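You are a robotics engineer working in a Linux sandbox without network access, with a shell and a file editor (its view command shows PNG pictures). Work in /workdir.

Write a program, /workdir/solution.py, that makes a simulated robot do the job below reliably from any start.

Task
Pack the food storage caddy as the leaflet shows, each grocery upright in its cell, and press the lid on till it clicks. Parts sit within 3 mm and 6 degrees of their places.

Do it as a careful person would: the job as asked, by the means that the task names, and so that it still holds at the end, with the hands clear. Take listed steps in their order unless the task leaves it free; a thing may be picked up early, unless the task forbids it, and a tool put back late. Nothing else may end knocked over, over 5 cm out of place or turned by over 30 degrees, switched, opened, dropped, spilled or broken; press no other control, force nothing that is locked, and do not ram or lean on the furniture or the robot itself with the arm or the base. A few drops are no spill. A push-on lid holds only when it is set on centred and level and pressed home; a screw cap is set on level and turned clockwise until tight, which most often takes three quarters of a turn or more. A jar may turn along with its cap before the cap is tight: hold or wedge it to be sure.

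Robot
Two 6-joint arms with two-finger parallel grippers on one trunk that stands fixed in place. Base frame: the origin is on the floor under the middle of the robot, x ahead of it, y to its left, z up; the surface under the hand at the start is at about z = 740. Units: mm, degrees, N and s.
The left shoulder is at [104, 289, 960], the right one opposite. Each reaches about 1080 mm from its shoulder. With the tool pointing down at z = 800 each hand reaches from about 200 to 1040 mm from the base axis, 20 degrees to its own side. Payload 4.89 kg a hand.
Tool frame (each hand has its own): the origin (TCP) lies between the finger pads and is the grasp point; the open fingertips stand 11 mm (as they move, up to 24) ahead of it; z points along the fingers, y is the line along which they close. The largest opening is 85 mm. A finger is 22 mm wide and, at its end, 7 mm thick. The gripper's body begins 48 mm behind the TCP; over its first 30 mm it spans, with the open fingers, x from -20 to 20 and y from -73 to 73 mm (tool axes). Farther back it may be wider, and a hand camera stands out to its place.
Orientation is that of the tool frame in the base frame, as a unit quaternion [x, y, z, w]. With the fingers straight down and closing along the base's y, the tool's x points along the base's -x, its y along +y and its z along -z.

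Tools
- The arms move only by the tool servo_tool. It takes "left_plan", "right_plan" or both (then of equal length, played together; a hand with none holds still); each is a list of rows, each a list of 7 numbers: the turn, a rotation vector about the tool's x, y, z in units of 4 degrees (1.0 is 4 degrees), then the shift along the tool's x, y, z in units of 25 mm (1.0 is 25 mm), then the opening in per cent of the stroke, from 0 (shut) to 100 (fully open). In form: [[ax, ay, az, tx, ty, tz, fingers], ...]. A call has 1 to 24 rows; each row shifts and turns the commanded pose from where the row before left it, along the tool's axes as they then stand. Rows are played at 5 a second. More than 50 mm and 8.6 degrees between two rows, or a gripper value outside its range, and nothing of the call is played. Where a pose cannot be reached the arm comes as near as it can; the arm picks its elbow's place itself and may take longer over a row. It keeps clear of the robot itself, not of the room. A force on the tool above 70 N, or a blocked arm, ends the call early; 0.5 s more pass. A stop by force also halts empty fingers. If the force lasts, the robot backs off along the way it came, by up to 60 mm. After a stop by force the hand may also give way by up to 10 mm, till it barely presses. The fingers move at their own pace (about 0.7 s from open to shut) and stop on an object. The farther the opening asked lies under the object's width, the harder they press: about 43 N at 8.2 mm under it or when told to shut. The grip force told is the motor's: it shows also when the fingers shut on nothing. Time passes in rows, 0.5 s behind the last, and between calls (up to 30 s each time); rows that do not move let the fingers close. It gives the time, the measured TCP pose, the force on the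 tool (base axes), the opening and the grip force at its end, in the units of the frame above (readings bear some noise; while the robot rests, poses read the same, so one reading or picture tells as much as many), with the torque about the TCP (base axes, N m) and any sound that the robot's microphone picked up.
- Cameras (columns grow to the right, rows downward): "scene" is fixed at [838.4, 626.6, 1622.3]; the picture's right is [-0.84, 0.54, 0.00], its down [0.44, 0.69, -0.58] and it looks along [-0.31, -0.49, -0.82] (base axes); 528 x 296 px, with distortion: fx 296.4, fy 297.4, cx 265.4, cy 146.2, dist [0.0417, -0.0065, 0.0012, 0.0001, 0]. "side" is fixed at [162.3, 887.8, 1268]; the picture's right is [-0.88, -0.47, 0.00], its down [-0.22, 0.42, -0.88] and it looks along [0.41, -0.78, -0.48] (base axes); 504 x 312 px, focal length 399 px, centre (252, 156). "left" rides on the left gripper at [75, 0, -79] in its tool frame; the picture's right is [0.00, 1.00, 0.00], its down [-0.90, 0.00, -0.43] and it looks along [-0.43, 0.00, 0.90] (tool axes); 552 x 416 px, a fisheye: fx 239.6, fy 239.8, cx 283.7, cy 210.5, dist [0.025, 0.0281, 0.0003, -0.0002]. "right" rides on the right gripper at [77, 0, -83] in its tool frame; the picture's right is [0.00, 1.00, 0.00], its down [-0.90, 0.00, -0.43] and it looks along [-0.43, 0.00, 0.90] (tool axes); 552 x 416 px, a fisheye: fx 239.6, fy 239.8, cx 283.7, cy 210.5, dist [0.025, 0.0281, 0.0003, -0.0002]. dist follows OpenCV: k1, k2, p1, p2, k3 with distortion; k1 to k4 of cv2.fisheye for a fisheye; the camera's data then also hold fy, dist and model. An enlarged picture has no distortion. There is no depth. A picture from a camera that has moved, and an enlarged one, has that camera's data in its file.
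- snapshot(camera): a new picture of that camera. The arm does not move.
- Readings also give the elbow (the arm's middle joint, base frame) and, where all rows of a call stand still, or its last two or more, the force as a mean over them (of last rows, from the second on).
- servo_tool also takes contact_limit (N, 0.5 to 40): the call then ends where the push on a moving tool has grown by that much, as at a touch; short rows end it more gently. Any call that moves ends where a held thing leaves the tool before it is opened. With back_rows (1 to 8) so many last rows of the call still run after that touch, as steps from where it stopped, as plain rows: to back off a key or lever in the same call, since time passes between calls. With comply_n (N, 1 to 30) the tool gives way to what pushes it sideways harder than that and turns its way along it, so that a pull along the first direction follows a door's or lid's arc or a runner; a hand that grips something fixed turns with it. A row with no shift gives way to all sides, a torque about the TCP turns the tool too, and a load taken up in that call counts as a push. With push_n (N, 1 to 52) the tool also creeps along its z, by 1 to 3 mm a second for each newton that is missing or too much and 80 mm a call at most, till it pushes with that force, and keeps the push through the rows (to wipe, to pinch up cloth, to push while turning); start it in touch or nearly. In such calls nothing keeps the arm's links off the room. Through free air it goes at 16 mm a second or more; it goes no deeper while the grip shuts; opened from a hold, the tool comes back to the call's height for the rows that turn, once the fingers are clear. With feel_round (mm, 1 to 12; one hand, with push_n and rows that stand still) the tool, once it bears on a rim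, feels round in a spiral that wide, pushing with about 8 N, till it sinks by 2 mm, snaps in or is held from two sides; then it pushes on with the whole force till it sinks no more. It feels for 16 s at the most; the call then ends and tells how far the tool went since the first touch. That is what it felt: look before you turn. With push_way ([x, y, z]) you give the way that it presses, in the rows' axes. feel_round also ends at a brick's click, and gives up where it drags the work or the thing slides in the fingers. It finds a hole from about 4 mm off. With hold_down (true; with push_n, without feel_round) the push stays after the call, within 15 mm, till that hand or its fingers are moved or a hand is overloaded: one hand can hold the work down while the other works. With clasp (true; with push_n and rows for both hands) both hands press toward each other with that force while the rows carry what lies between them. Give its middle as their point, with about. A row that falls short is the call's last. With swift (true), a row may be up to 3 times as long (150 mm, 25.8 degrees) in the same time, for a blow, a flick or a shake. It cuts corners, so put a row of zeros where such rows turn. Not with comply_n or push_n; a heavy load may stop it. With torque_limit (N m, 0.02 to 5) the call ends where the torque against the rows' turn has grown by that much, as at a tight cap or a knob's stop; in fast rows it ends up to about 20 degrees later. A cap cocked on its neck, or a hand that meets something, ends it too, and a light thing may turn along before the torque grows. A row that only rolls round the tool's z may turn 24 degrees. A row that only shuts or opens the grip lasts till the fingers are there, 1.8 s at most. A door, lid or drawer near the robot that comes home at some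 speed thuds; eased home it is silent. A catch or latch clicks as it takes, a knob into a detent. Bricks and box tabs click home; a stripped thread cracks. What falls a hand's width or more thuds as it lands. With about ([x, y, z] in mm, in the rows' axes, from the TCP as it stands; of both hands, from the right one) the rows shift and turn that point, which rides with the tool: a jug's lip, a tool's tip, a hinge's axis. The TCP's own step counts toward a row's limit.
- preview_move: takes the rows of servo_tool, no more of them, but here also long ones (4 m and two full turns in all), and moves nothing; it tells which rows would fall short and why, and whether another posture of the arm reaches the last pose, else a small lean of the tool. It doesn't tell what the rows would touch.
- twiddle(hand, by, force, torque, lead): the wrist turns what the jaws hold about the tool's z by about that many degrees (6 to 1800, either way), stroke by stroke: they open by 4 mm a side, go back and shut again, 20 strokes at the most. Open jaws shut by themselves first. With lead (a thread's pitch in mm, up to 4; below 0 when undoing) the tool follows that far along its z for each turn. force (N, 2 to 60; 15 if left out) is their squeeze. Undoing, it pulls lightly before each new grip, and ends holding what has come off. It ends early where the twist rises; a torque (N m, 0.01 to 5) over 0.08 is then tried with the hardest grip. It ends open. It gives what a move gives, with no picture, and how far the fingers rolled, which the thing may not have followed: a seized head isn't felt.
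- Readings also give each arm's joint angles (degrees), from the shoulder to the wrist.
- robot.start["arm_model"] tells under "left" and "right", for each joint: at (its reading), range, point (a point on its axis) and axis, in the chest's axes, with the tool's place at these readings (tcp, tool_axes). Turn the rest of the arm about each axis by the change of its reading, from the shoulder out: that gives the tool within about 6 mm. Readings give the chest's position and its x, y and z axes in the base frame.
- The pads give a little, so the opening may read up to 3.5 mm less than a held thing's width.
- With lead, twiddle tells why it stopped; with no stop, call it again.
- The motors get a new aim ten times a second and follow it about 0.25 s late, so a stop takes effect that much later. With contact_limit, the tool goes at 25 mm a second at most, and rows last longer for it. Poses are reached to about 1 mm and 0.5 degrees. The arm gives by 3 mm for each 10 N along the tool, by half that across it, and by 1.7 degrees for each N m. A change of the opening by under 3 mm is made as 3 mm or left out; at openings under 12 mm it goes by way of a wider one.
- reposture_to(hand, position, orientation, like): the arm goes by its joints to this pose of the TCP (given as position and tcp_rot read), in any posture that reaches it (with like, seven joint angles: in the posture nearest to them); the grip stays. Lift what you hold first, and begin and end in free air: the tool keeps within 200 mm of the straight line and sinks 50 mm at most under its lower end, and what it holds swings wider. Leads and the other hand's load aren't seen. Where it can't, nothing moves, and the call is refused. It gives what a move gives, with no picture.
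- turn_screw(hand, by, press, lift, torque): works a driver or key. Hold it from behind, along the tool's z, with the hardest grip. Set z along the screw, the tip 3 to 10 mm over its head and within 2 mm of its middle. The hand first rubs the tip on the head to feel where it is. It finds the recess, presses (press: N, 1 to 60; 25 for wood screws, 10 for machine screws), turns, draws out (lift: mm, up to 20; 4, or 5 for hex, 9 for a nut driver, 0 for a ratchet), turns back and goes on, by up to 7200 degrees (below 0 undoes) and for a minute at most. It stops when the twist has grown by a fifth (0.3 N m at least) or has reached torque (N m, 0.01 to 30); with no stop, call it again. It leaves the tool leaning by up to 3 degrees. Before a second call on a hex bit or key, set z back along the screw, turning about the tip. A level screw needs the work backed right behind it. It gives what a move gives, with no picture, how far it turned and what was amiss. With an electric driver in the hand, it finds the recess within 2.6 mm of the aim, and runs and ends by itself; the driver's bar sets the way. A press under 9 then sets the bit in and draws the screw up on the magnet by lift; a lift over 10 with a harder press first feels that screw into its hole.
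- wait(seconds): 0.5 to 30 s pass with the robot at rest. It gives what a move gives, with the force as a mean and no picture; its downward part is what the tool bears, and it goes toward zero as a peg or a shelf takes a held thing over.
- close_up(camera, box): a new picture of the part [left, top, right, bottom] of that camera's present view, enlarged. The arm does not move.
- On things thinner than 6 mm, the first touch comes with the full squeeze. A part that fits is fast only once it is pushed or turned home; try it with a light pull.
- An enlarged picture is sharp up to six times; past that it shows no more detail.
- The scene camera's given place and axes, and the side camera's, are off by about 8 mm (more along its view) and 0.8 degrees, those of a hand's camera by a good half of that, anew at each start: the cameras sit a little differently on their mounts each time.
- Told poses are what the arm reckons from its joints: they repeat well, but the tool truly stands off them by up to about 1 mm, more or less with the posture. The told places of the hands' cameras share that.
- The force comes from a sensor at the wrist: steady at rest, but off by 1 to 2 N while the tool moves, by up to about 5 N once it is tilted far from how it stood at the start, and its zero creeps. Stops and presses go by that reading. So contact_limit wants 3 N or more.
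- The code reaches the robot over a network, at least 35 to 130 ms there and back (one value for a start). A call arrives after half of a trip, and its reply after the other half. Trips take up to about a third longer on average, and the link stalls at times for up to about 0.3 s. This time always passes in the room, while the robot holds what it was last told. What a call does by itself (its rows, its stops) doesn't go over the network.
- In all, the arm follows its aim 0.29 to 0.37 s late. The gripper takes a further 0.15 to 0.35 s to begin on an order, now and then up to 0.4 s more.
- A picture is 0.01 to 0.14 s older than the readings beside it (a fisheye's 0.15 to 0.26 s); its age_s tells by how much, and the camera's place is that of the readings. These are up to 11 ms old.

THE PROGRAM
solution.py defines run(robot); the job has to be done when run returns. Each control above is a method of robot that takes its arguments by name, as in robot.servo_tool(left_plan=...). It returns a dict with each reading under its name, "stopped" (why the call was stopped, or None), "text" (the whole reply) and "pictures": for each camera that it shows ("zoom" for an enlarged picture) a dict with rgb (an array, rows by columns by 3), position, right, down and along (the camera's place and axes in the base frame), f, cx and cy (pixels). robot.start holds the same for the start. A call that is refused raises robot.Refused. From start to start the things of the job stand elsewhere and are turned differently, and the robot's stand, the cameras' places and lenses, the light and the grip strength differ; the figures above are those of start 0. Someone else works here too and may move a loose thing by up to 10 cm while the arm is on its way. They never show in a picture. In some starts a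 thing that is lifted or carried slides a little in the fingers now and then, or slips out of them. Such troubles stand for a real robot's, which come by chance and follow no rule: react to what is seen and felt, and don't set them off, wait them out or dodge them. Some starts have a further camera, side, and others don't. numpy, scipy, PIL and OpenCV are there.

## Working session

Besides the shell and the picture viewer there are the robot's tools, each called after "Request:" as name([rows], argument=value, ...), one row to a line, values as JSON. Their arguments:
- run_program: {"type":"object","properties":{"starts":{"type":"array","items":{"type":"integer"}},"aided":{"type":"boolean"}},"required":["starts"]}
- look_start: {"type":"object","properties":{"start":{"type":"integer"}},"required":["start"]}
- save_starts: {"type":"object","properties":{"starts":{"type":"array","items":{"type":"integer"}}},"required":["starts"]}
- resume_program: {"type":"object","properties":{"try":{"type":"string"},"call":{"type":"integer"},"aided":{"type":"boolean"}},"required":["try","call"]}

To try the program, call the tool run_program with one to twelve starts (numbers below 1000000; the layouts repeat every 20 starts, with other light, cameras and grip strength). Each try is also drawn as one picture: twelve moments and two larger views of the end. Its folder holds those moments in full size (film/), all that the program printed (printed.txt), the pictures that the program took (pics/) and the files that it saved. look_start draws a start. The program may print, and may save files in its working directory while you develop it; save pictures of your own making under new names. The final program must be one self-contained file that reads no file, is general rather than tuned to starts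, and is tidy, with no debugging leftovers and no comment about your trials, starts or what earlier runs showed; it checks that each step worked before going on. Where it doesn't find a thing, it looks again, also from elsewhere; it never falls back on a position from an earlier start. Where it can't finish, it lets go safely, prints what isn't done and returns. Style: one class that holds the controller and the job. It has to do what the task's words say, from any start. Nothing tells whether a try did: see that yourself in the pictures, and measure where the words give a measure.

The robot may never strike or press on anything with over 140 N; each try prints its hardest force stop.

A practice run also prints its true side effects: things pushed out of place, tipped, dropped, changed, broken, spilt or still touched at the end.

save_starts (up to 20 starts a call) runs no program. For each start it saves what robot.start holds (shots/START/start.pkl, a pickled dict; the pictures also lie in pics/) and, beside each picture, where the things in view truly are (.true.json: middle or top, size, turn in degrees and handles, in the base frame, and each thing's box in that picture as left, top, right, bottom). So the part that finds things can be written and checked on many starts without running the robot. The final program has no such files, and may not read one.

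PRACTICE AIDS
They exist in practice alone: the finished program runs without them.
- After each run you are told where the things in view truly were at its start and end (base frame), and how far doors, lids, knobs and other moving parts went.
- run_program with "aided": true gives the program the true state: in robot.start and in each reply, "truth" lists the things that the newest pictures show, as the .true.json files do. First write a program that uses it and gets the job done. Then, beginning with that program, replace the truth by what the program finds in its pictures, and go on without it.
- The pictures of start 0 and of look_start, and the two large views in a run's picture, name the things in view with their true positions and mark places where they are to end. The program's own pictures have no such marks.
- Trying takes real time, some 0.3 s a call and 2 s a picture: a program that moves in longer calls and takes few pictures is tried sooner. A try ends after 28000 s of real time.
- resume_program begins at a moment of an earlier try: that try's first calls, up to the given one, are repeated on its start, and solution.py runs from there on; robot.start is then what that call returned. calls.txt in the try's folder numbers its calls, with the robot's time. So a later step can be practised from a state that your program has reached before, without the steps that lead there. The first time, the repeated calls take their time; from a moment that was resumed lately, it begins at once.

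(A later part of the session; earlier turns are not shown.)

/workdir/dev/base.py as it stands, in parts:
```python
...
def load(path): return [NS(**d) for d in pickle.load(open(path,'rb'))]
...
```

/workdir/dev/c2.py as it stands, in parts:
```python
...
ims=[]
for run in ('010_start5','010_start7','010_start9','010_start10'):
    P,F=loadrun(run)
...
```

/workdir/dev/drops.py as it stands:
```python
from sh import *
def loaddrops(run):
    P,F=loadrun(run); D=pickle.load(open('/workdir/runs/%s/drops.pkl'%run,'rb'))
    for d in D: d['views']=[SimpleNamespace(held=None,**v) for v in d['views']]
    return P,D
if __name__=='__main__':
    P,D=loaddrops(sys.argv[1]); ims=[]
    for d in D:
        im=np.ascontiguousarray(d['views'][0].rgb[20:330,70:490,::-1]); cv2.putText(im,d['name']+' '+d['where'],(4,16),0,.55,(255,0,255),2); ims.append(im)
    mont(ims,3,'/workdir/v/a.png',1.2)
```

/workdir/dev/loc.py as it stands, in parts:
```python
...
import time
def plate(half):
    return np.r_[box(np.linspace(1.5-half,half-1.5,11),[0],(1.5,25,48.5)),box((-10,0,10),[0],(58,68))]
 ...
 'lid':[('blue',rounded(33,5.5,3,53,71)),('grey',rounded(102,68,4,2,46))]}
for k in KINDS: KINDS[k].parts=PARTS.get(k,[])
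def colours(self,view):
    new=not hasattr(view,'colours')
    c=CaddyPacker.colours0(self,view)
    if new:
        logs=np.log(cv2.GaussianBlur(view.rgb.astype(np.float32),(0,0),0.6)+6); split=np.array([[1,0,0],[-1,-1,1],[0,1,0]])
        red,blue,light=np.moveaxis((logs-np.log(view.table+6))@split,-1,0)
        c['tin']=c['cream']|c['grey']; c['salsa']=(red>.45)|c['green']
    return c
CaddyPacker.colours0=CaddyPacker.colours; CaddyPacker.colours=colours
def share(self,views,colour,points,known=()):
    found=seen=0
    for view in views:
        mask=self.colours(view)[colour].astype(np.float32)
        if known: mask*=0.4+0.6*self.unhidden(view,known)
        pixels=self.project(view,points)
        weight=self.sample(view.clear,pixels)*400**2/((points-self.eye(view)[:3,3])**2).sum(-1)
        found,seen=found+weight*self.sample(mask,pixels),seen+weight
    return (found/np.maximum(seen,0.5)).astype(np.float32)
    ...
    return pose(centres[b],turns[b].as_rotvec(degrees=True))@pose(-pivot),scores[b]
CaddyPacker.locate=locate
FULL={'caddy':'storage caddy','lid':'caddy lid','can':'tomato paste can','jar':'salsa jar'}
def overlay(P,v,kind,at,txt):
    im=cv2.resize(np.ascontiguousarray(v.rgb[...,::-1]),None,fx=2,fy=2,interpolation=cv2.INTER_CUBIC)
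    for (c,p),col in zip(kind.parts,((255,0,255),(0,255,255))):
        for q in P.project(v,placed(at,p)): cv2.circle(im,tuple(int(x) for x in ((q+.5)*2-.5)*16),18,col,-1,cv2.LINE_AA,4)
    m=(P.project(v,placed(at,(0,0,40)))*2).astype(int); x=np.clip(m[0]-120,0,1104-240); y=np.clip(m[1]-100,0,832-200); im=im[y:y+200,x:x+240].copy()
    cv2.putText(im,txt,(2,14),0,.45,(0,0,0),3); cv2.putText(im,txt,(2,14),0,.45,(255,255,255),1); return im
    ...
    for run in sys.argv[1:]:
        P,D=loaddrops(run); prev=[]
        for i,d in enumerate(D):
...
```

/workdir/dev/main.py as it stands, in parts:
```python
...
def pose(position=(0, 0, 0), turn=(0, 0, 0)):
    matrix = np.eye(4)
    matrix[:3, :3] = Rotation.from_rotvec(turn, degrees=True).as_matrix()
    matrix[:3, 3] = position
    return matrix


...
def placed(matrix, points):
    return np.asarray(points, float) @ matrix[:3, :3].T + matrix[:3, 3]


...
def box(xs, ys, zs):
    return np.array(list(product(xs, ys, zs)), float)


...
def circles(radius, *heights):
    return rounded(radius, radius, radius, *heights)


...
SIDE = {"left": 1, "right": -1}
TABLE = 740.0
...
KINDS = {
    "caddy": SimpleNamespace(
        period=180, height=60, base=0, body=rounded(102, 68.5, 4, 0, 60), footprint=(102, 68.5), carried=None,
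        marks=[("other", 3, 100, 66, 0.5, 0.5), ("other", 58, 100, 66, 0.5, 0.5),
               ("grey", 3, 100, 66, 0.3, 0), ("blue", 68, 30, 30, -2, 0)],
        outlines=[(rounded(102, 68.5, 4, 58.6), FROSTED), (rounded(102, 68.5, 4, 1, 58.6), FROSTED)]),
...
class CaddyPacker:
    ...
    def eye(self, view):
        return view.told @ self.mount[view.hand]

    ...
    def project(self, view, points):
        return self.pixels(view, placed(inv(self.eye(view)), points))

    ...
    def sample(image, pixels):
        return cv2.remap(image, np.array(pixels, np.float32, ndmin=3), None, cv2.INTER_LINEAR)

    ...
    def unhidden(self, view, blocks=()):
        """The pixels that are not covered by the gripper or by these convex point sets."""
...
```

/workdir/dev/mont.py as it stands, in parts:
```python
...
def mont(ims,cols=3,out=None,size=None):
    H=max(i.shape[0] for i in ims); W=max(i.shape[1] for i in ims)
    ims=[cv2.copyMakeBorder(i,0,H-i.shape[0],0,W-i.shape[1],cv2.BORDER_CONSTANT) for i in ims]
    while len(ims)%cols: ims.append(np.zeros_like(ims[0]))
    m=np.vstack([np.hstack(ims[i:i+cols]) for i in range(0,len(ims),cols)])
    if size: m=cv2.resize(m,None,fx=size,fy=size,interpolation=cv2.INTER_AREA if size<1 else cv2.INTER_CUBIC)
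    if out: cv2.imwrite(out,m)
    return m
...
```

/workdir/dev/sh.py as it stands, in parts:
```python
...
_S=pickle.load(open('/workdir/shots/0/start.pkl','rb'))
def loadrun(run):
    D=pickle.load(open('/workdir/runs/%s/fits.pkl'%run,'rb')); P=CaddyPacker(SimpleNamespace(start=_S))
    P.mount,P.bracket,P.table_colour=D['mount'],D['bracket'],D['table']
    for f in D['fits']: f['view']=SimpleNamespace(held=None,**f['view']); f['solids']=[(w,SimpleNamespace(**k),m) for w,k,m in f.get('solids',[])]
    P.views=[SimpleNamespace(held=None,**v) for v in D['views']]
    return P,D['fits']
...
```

View /workdir/v/a.png

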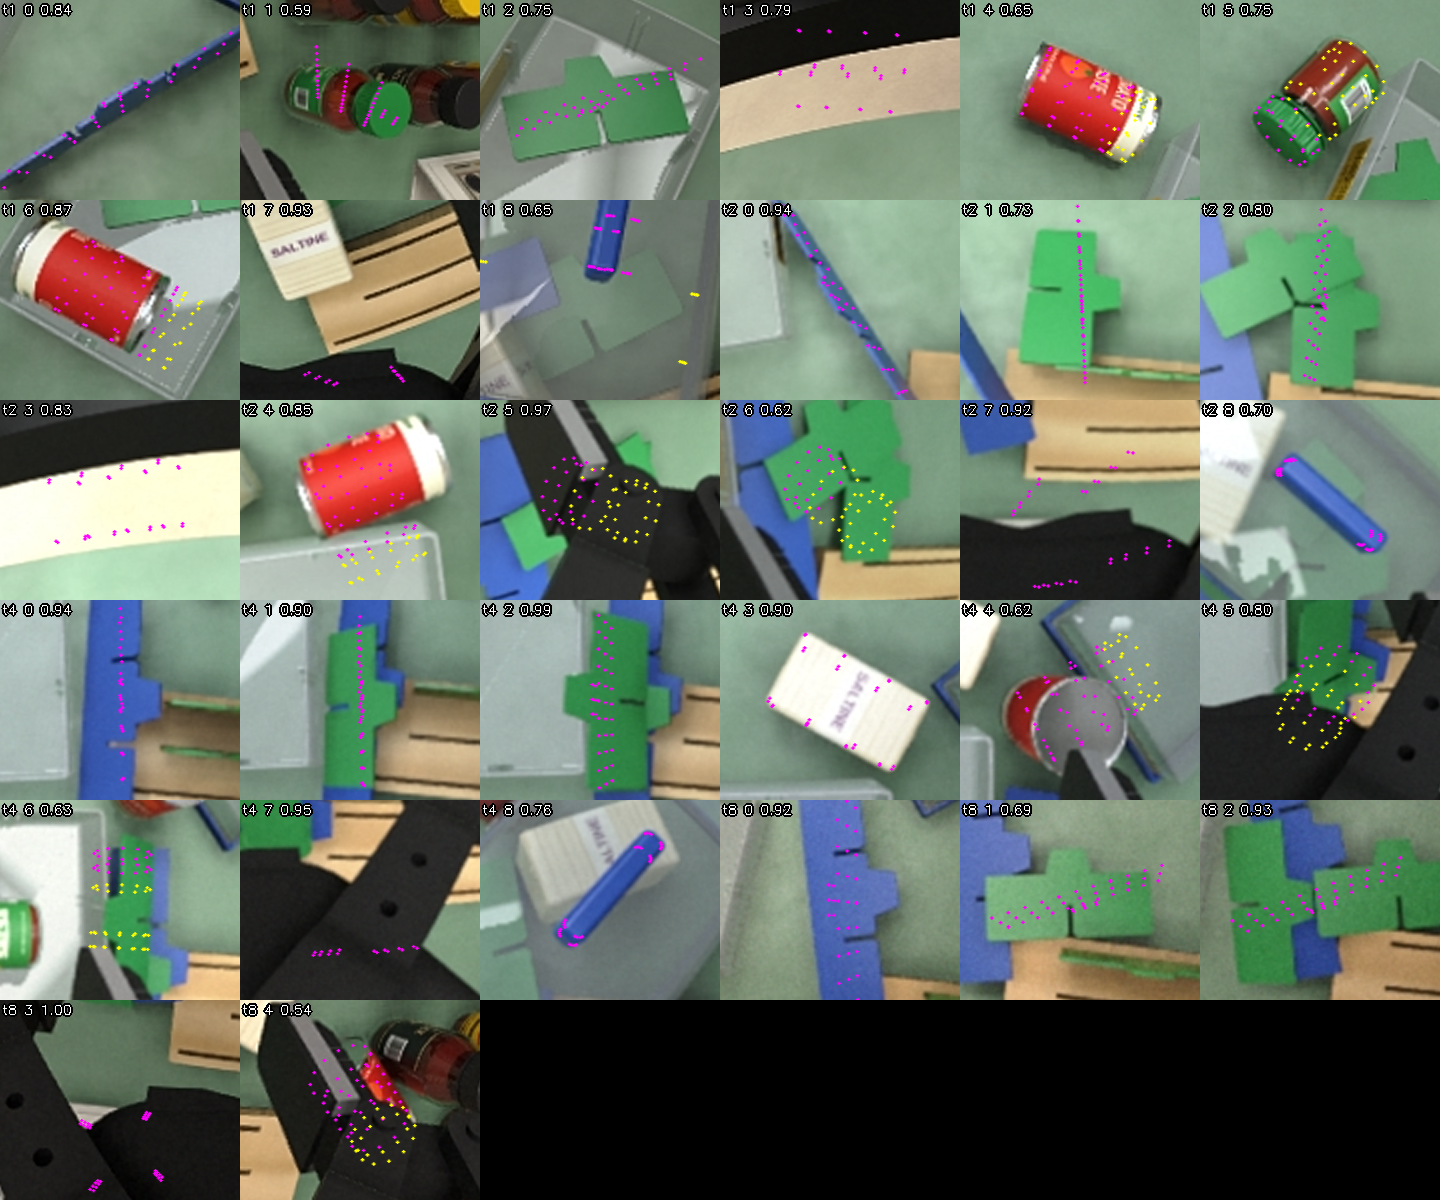

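```bash
cd /workdir/dev; python - <<'E'
s=open('loc.py').read()
a=s.index('def plate'); b=s.index('for k in KINDS')
s=s[:a]+'''def plate(colour,half):
    return [(colour,box((-half,half),(-1.5,1.5),(0,50))),(colour,np.r_[box((-18,18),[0],[50]),box((-13,13),[0],[70])])]
PARTS={'long partition':plate('blue',97.5),'short partition':plate('green',64),
 'saltine stack':[('cream',box((-24,24),(-24,24),(0.5,85.5)))],
 'can':[('red',circles(26,5,68)[::3]),('cream',circles(26,68,82)[::3])],
 'jar':[('green',circles(25,64,80)[::3]),('salsa',circles(25.5,1,79)[::3]),('red',circles(25,1,60)[::3])],
 'lid':[('blue',box((-34,34),(-6.5,6.5),(51,73)))]*3+[('other',np.r_[box((-106,106),(-72,72),[1]),box((-102,102),(-68,68),[50])])]}
'''+s[b:]
a=s.index('def share'); b=s.index('CaddyPacker.locate=')
s=s[:a]+'''ANG=np.radians(np.arange(0,360,18)); WAYS=np.array([np.cos(ANG),np.sin(ANG)],np.float32)
def contrast(self,view,mask,corners,reach):
    flat=self.project(view,corners).astype(np.float32)
    rim=np.take_along_axis(flat,(flat@WAYS).argmax(1)[...,None],1)
    sides=np.roll(rim,-1,1)-rim; length=norm(sides,axis=-1)
    spots=rim[:,:,None]+sides[:,:,None]*np.linspace(.08,.92,6,dtype=np.float32)[:,None]
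    out=(sides[...,::-1]*np.float32((reach,-reach))/(length[...,None]+1e-6))[:,:,None]
    inner,outer=[self.sample(mask,(spots+s*out).reshape(len(rim),-1,2)).reshape(spots.shape[:3]) for s in (-1,1)]
    return np.array([((inner-outer).mean(-1)*length).sum(1),length.sum(1)])
def locate(self,thing,views,middle,half):
    kind,rng=thing.kind,np.random.default_rng(0)
    layers=[]
    for view,(colour,corners) in product(views,kind.parts):
        mask=self.colours(view)[colour]*view.clear
        known=[placed(o.pose,p) for o in self.things if o is not thing for c,p in o.kind.parts if c==colour]
        layers.append((view,mask*(0.3+0.7*self.unhidden(view,known)),corners))
    pivot=kind.parts[0][1].mean(0)
    def rated(turns,centres,size):
        axes=turns.as_matrix().transpose(0,2,1)
        foot=centres[:,2]+((kind.body-pivot)@axes)[...,2].min(1)-TABLE
        centres=centres+np.outer(np.maximum(0,-foot),(0,0,1))
        fall,length=sum(contrast(self,v,cv2.GaussianBlur(m,(0,0),size*.6),(c-pivot)@axes+centres[:,None],size) for v,m,c in layers)
        return centres,fall/length-np.maximum(0,foot)/1000
    N=8000
    grid=box(*[np.linspace(m-h,m+h,60) for m,h in zip(middle,half)],TABLE+np.arange(2,130,9))
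    odds=self.share(views,kind.parts[0][0],grid.reshape(-1,60,3)).ravel().astype(float)**6+1e-9
    centres=grid[rng.choice(len(grid),N,p=odds/odds.sum())]
    tilt=rng.choice((0,90,90,180),N)+rng.normal(0,1,N)*rng.choice((0,30),N)
    turns=Rotation.from_euler('ZXZ',np.c_[rng.uniform(0,360,N),tilt,90*rng.integers(4,size=N)*(not thing.thin)],degrees=True)
    centres,scores=rated(turns,centres,7)
    for keep,size,reach in zip(np.geomspace(200,4,30).astype(int),np.geomspace(12,0.7,30),np.geomspace(7,1.5,30)):
        best=np.argsort(-scores)[:keep]; tries=max(8,200//keep); index=np.repeat(best,tries)
        nudge=rng.normal(0,size,(keep,tries,6))*(rng.random((keep,tries,6))<0.5); nudge[:,0]=0
        nudge[:,1]=0; nudge[np.arange(keep),1,rng.integers(3,6,keep)]=120; nudge=nudge.reshape(-1,6)
        turns=turns[index]*Rotation.from_rotvec(nudge[:,3:]*1.5,degrees=True)
        centres,scores=rated(turns,centres[index]+nudge[:,:3]*.6,reach)
        best=scores.reshape(keep,tries).argmax(1)+np.arange(keep)*tries
        turns,centres,scores=turns[best],centres[best],scores[best]
    b=scores.argmax()
    return pose(centres[b],turns[b].as_rotvec(degrees=True))@pose(-pivot),scores[b]
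'''+s[b:]
s=s.replace("zip(kind.parts,((255,0,255),(0,255,255)))","zip(kind.parts,((255,0,255),(0,255,255),(0,0,0),(0,255,255)))")
s=s.replace("        for q in P.project(v,placed(at,p)): cv2.circle(im,tuple(int(x) for x in ((q+.5)*2-.5)*16),18,col,-1,cv2.LINE_AA,4)","        cv2.polylines(im,[cv2.convexHull((((P.project(v,placed(at,p))+.5)*2-.5)*16).astype(np.int32))],True,col,1,cv2.LINE_AA,4)")
s=s.replace("D=loaddrops(run); prev=[]","D=loaddrops(run); prev=[]; P.hand='left'")
open('loc.py','w').write(s)
E
cat > runloc.sh <<'E'
(python loc.py 011_start1 011_start2 > /tmp/a.txt &  python loc.py 011_start4 011_start8 > /tmp/b.txt; wait); paste /tmp/a.txt /tmp/b.txt; python -c "
import cv2,numpy as np
cv2.imwrite('/workdir/v/a.png',np.vstack([cv2.imread('/workdir/v/1.png'),cv2.imread('/workdir/v/4.png')]))"
E
sh runloc.sh
```

```text
t1 0 long pa 0.62 err [ 0.  1. -2.] tilt 2 0 4s	t4 0 long pa 0.67 err [-0. -1.  1.] tilt 60 58 4s
t1 1 short p 0.32 err [ 0.  1. -1.] tilt 90 90 3s	t4 1 short p 0.62 err [-0.  0.  1.] tilt 58 59 3s
t1 2 short p 0.45 err [1. 0. 2.] tilt 96 90 3s	t4 2 short p 0.40 err [-0.  1.  3.] tilt 52 54 4s
t1 3 saltine 0.66 err [ 0.  0. -1.] tilt 90 90 2s	t4 3 saltine 0.73 err [ 1.  0. -2.] tilt 91 90 2s
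t1 4 can 0.57 err [-0. -0. -1.] tilt 89 90 4s	t4 4 can 0.25 err [ -0.  -0. -11.] tilt 1 180 5s
t1 5 jar 0.36 err [-1. -1.  0.] tilt 90 90 7s	t4 5 jar 0.31 err [1. 2. 0.] tilt 90 90 7s
t1 6 can 0.58 err [2. 2. 1.] tilt 86 90 5s	t4 6 jar 0.32 err [0. 2. 1.] tilt 86 90 7s
t1 7 saltine 0.34 err [-2.  1.  2.] tilt 92 86 2s	t4 7 saltine 0.63 err [ 0. -1. -1.] tilt 90 90 2s
t1 8 lid 0.49 err [-1.  1. -0.] tilt 15 15 7s	t4 8 lid 0.46 err [-0.  0. -0.] tilt 15 15 7s
t2 0 long pa 0.64 err [0. 0. 2.] tilt 12 12 3s	t8 0 long pa 0.66 err [-1. -1.  0.] tilt 82 78 3s
t2 1 short p 0.49 err [ 0.  0. -1.] tilt 92 90 3s	t8 1 short p 0.44 err [ 1. -0.  2.] tilt 100 98 3s
t2 2 short p 0.27 err [ 0. -3.  2.] tilt 100 97 4s	t8 2 short p 0.59 err [-1.  1. -1.] tilt 74 75 3s
t2 3 saltine 0.66 err [-1.  0. -0.] tilt 179 0 2s	t8 3 saltine 0.59 err [-0.  0. -1.] tilt 173 6 2s
t2 4 can 0.59 err [ 1. -1. -2.] tilt 87 90 4s	t8 4 can 0.23 err [-0.  0. -1.] tilt 89 90 4s
t2 5 jar 0.35 err [ 3. -1. -2.] tilt 88 90 6s	
t2 6 jar 0.27 err [-3. -0.  4.] tilt 89 90 6s	
t2 7 saltine 0.60 err [-1.  0.  4.] tilt 80 98 2s	
t2 8 lid 0.50 err [-0.  0.  0.] tilt 7 8 7s	
```

View /workdir/v/a.png

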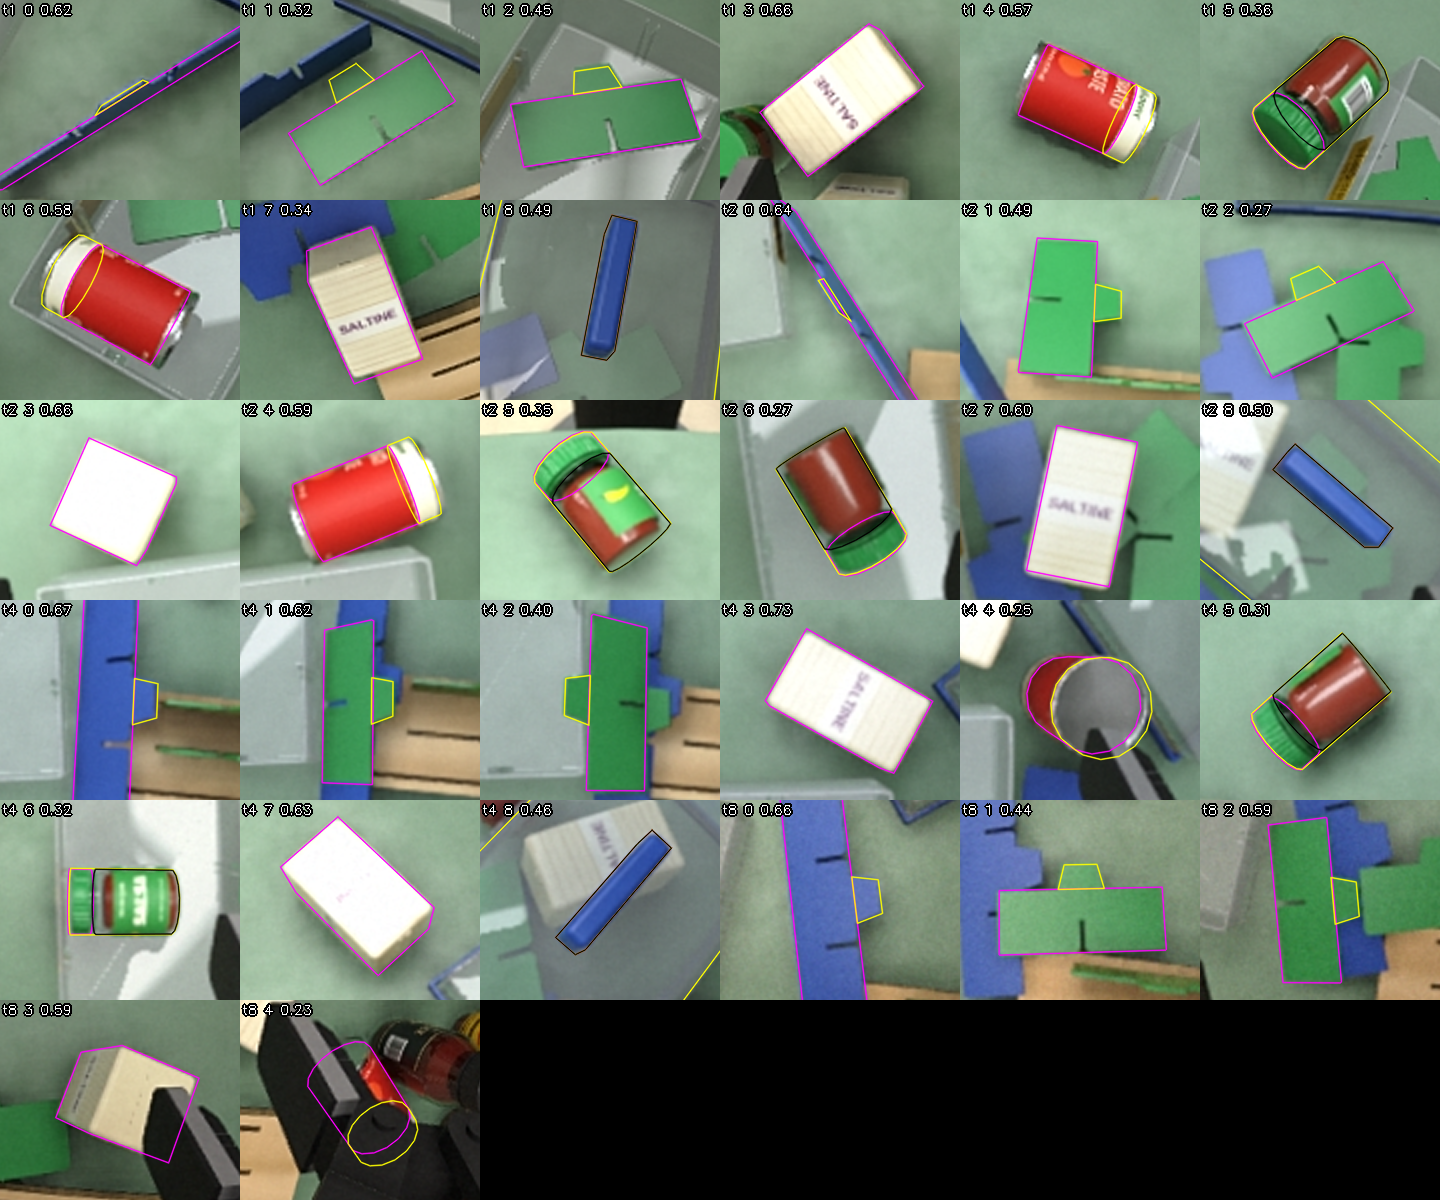

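```bash
cd /workdir/dev; cat > c3.py <<'E'
from sh import *
def lettering(word, width, height):
    image = cv2.putText(np.zeros((60, 400), np.uint8), word, (5, 45), cv2.FONT_HERSHEY_SIMPLEX, 1.5, 255, 5)
    x, y, w, h = cv2.boundingRect(image)
    return np.pad(cv2.resize(image[y:y + h, x:x + w], (4 * width, 4 * height), interpolation=cv2.INTER_AREA), 8).astype(np.float32)
def strokes():
    im=np.zeros((42,166),np.uint8)
    L=[[(-14,44),(-16,44.8),(-18,43.5),(-13.8,40.5),(-16,39.2),(-18,40)],[(-12.3,39),(-9.7,45),(-7,39)],[(-11.3,41),(-8,41)],[(-5,45),(-5,39.3),(-1.5,39.3)],[(-1.5,44.7),(3.3,44.7)],[(1,44.7),(1,39)],[(5,45),(5,39)],[(7.8,39),(7.8,45),(12,39),(12,45)],[(18.7,44.7),(14.7,44.7),(14.7,39.3),(18.7,39.3)],[(14.7,42),(18.3,42)]]
    cv2.polylines(im,[np.int32([(83+4*x,21-4*(z-42)) for x,z in l]) for l in L],False,255,4); return im.astype(np.float32)
T={'put':lettering('SALTINE',37,6),'strokes':strokes()}
rng=np.random.default_rng(0); out={k:[] for k in T}
for run in ('010_start5','010_start7','010_start9','010_start10','010_start8','010_start11','010_start13','010_start14'):
    P,F=loadrun(run)
    for f in [f for f in F if f['name']=='saltine stack' and f['sup']>.6][:8]:
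        v=f['view']; at=f['at']@pose((0,0,43))@pose(rng.normal(0,1.2,3),rng.normal(0,2,3)); e=placed(inv(at),P.eye(v)[:3,3]); k=int(np.round(np.degrees(np.arctan2(e[1],e[0]))/90))
        a=at@pose(turn=(0,0,90*k)); g=box([24.3],np.arange(-26,26,.25),np.arange(12,-12,-.25)).reshape(208,96,3).transpose(1,0,2)
        im=-P.sample(v.rgb[...,1].astype(np.float32),P.project(v,placed(a,g)))
        for n,t in T.items():
            t=cv2.GaussianBlur(t,(0,0),1.5); m=[cv2.matchTemplate(im,np.ascontiguousarray(x),cv2.TM_CCOEFF_NORMED).max() for x in (t,t[::-1,::-1])]; out[n].append(m)
for n in T:
    o=np.array(out[n]); d=o[:,0]-o[:,1]; print(n,len(d),'up',np.percentile(o[:,0],(0,10,50)),'lead',np.percentile(d,(0,5,10,50)))
E
python c3.py
cat > c4.py <<'E'
from loc import *
for run in sys.argv[1:]:
    P,D=loaddrops(run); P.hand='left'; mk=lambda n,p:SimpleNamespace(name=n,kind=KINDS[n],pose=p,thin='partition' in n)
    d=D[0]; known=[mk(n,p) for n,p in d['known']]; at,_=(setattr(P,'things',known),P.locate(mk('long partition',None),d['views'],d['spot'],(220,220)))[1]
    P.things=known+[mk('long partition',at)]; r=[]
    for n in list(KINDS)[1:]:
        a,s=P.locate(mk(n,None),d['views'],d['spot'],(260,260)); r.append('%s %.2f %s'%(n[:5],s,a[:3,3].round(0)))
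    print(run,*r)
E
(python c4.py 011_start1 011_start2 & python c4.py 011_start4 011_start8; wait)
```

```text
put 64 up [0.17 0.37 0.56] lead [-0.03 -0.    0.02  0.21]
strokes 64 up [0.17 0.32 0.56] lead [-0.03  0.02  0.08  0.21]
011_start1 long  0.26 [574. 301. 745.] short 0.09 [709. 315. 756.] salti 0.19 [865. -21. 772.] can 0.08 [902. 150. 816.] jar 0.16 [725. 338. 765.] lid 0.18 [475. 323. 743.]
011_start2 long  0.36 [519. 171. 788.] short 0.08 [873. -41. 818.] salti 0.20 [827.  14. 772.] can 0.10 [873.  35. 806.] jar 0.09 [716. 181. 766.] lid 0.16 [437. 176. 743.]
011_start4 long  0.28 [535. 284. 796.] short 0.13 [612. -23. 804.] salti 0.27 [814. 217. 775.] can 0.12 [869. 134. 780.] jar 0.10 [624. -84. 824.] lid 0.15 [462. 351. 742.]
011_start8 long  0.31 [481.  45. 798.] short 0.10 [ 466. -100.  790.] salti 0.22 [ 861. -140.  778.] can 0.10 [ 923. -127.  791.] jar 0.10 [751. 180. 794.] lid 0.18 [454. 114. 742.]
```

```bash
cd /workdir/dev; python - <<'E'
s=open('c3.py').read()
s=s.replace("        for n,t in T.items():","        im=im-cv2.GaussianBlur(im,(0,0),10); ims.append(im); ang.append(np.degrees(np.arccos(placed(inv(a),P.eye(v)[:3,3])[0]/norm(e))))\n        for n,t in T.items():").replace("rng=np","ims=[];ang=[];rng=np")
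s=s.replace("t=cv2.GaussianBlur(t,(0,0),1.5);","t=cv2.GaussianBlur(t,(0,0),1.5)-cv2.GaussianBlur(t,(0,0),10);")
s+='''
o=np.array(out['put']); d=o[:,0]-o[:,1]; L=[]
for i in np.argsort(d)[:12]:
    im=cv2.cvtColor(np.clip(128-3*ims[i],0,255).astype(np.uint8),cv2.COLOR_GRAY2BGR); cv2.putText(im,'%.2f %.2f %d'%(*o[i],ang[i]),(2,14),0,.45,(0,0,255),1); L.append(im)
L+=[cv2.cvtColor(t.astype(np.uint8),cv2.COLOR_GRAY2BGR) for t in T.values()]
mont(L,5,'/workdir/v/a.png',1.2)
'''
open('c3.py','w').write(s)
E
python c3.py
```

```text
put 64 up [0.19 0.33 0.49] lead [-0.01  0.01  0.08  0.22]
strokes 64 up [0.16 0.29 0.51] lead [-0.03  0.    0.07  0.23]
```

View /workdir/v/a.png

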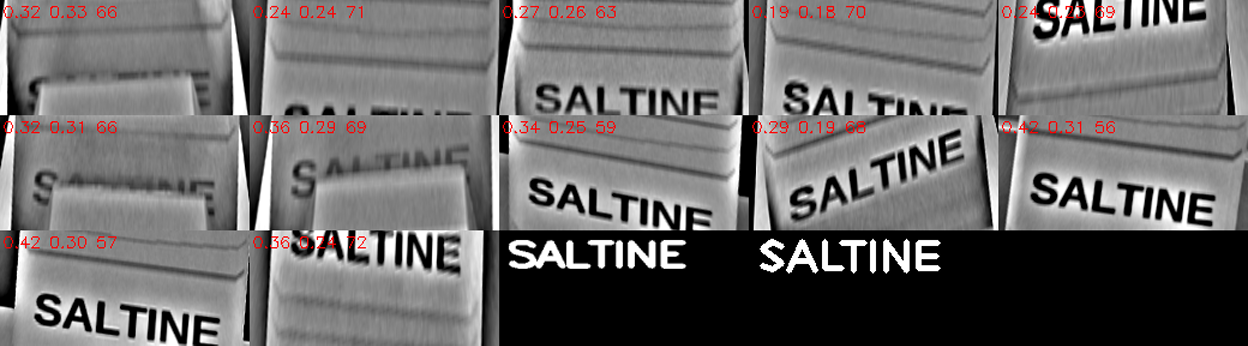

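```bash
cd /workdir/dev; python - <<'E'
from sh import *
import sh
print({h:sh._S['arm_model'][h]['point'] for h in SIDE}); print(sh._S['arm_model']['right']['range'])
D=pickle.load(open('/workdir/runs/011_start4/fits.pkl','rb'))
for hand in SIDE:
    out=[]
    for c,h,held,rd,t in D['trace']:
        if h!=hand: continue
        tool=pose(rd[h+'_position'],Rotation.from_quat(rd[h+'_tcp_rot']).as_rotvec(degrees=True))
        w=tool[:3,3]-242*tool[:3,2]-np.add(rd['chest position'],sh._S['arm_model'][h]['point'][0])
        r=[]
        for s in (1,-1):
            b=np.arctan2(w[1],w[0])+s*np.arcsin(134/norm(w[:2])); link=np.cross(tool[:3,2],(-np.sin(b),np.cos(b),0)); link/=norm(link)
            x,y,_=link@tool[:3,:3]; r+=[np.degrees(b),np.degrees(np.arctan2(-y,-x))]
        j=rd[h+'_joint angles']; out.append([*r,j[0],j[6],j[5],j[4]])
    print(hand); print(np.array(out)[::len(out)//7].round(1))
import glob,json
for n in ('storage caddy','partition block','caddy lid'):
    c=np.array([[t['centre'] for t in json.load(open(sorted(glob.glob('/workdir/shots/%d/pics/*scene*.true.json'%i))[0])) if t['name']==n][0] for i in range(20)]); print(n,c[:,:2].astype(int).tolist())
E
```

```text
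{'left': [[60.0, 420.0, 0.0], [103.7, 289.1, 0.0], [103.7, 289.1, 0.0], [101.9, 426.6, 422.9], [465.8, 548.2, 342.5], [506.1, 427.7, 342.5], [600.9, 459.4, 242.5]], 'right': [[60.0, -420.0, 0.0], [18.8, -288.3, 0.0], [18.8, -288.3, 0.0], [199.5, -369.1, 398.3], [563.1, -255.3, 306.1], [525.2, -134.1, 306.1], [620.6, -104.3, 206.1]]}
[[-170.0, 170.0], [-95.0, 112.0], [0.0, 0.0], [2.0, 164.0], [-66.0, 273.0], [-170.0, 170.0], [-175.0, 175.0]]
left
[[ -9.7   9.6 -35.7  35.6   9.7   9.6  90.1 100.7]
 [  3.7  80.8 -18.5 103.   -3.7  80.8  90.3 122.3]
 [  4.3  80.1 -19.1 103.5  -4.3  80.1  90.  112.8]
 [ -5.3   5.3 -30.5  30.5   5.3   5.4  90.  101.3]
 [-22.8 -11.6 -49.3  14.   22.8 -11.6  93.3 103.4]
 [ -9.4  43.6 -39.3  74.    9.4  43.6  79.6 110.7]
 [-30.2  28.8 -75.1  74.4  30.3  28.8 100.1 142.6]
 [ 38.5 -38.9   0.8  -1.1 -38.5 -38.8  90.   94.6]]
right
[[  -1.     1.   -38.8   38.8  -38.8  -38.8   89.8   94.7]
 [  33.2   37.     8.2   62.     8.2  -62.1   90.   112. ]
 [  18.    51.8   -2.7   72.5   -2.7  -72.6   94.6   89.2]
 [  28.9  -28.8    4.6   -4.5    4.7    4.6   89.9  130.7]
 [  45.4  -80.    27.7  -61.8   27.6   61.9   76.5   83.7]
 [  50.1  -12.4   24.    13.7   23.9  -13.7   90.   129. ]
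 [  67.1 -137.    48.7 -118.6   48.7  118.6   89.9   91.9]
 [  77.9  -77.1   57.3  -55.6   57.3   55.6  106.4  121.3]]Traceback (most recent call last):
  File "<stdin>", line 19, in <module>
TypeError: string indices must be integers, not 'str'
```

```bash
cd /workdir/dev; python - <<'E'
import glob,json,numpy as np
for n in ('storage caddy','partition block','caddy lid'):
    c=[]
    for i in range(20):
        j=json.load(open(sorted(glob.glob('/workdir/shots/%d/pics/*scene*.true.json'%i))[0]))
        if isinstance(j,dict): j=[v for v in j.values() if isinstance(v,list) and v and isinstance(v[0],dict)][0]
        t=[t for t in j if t['name']==n]
        c.append([int(x) for x in t[0]['centre'][:2]] if t else None)
        if n=='partition block' and i<4: print(t[0]['centre'],t[0]['yaw'],t[0].get('size'),np.mean([t['centre'] for t in j if 'partition' in t['name'] and t['name']!=n],0),[t['yaw'] for t in j if t['name']=='long partition'])
    print(n,c)
print(sorted({t['name'] for t in j}))
E
```

```text
storage caddy [[510, 126], [529, 31], [576, -38], [671, 39], [634, 131], [528, -1], [800, -71], [401, -64], [616, -135], [582, -8], [742, 109], [536, -179], [740, 21], [519, 13], [551, -45], [777, 124], [543, 1], [608, -22], [678, 5], [645, 97]]Traceback (most recent call last):
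  File "<stdin>", line 9, in <module>
IndexError: list index out of range
```

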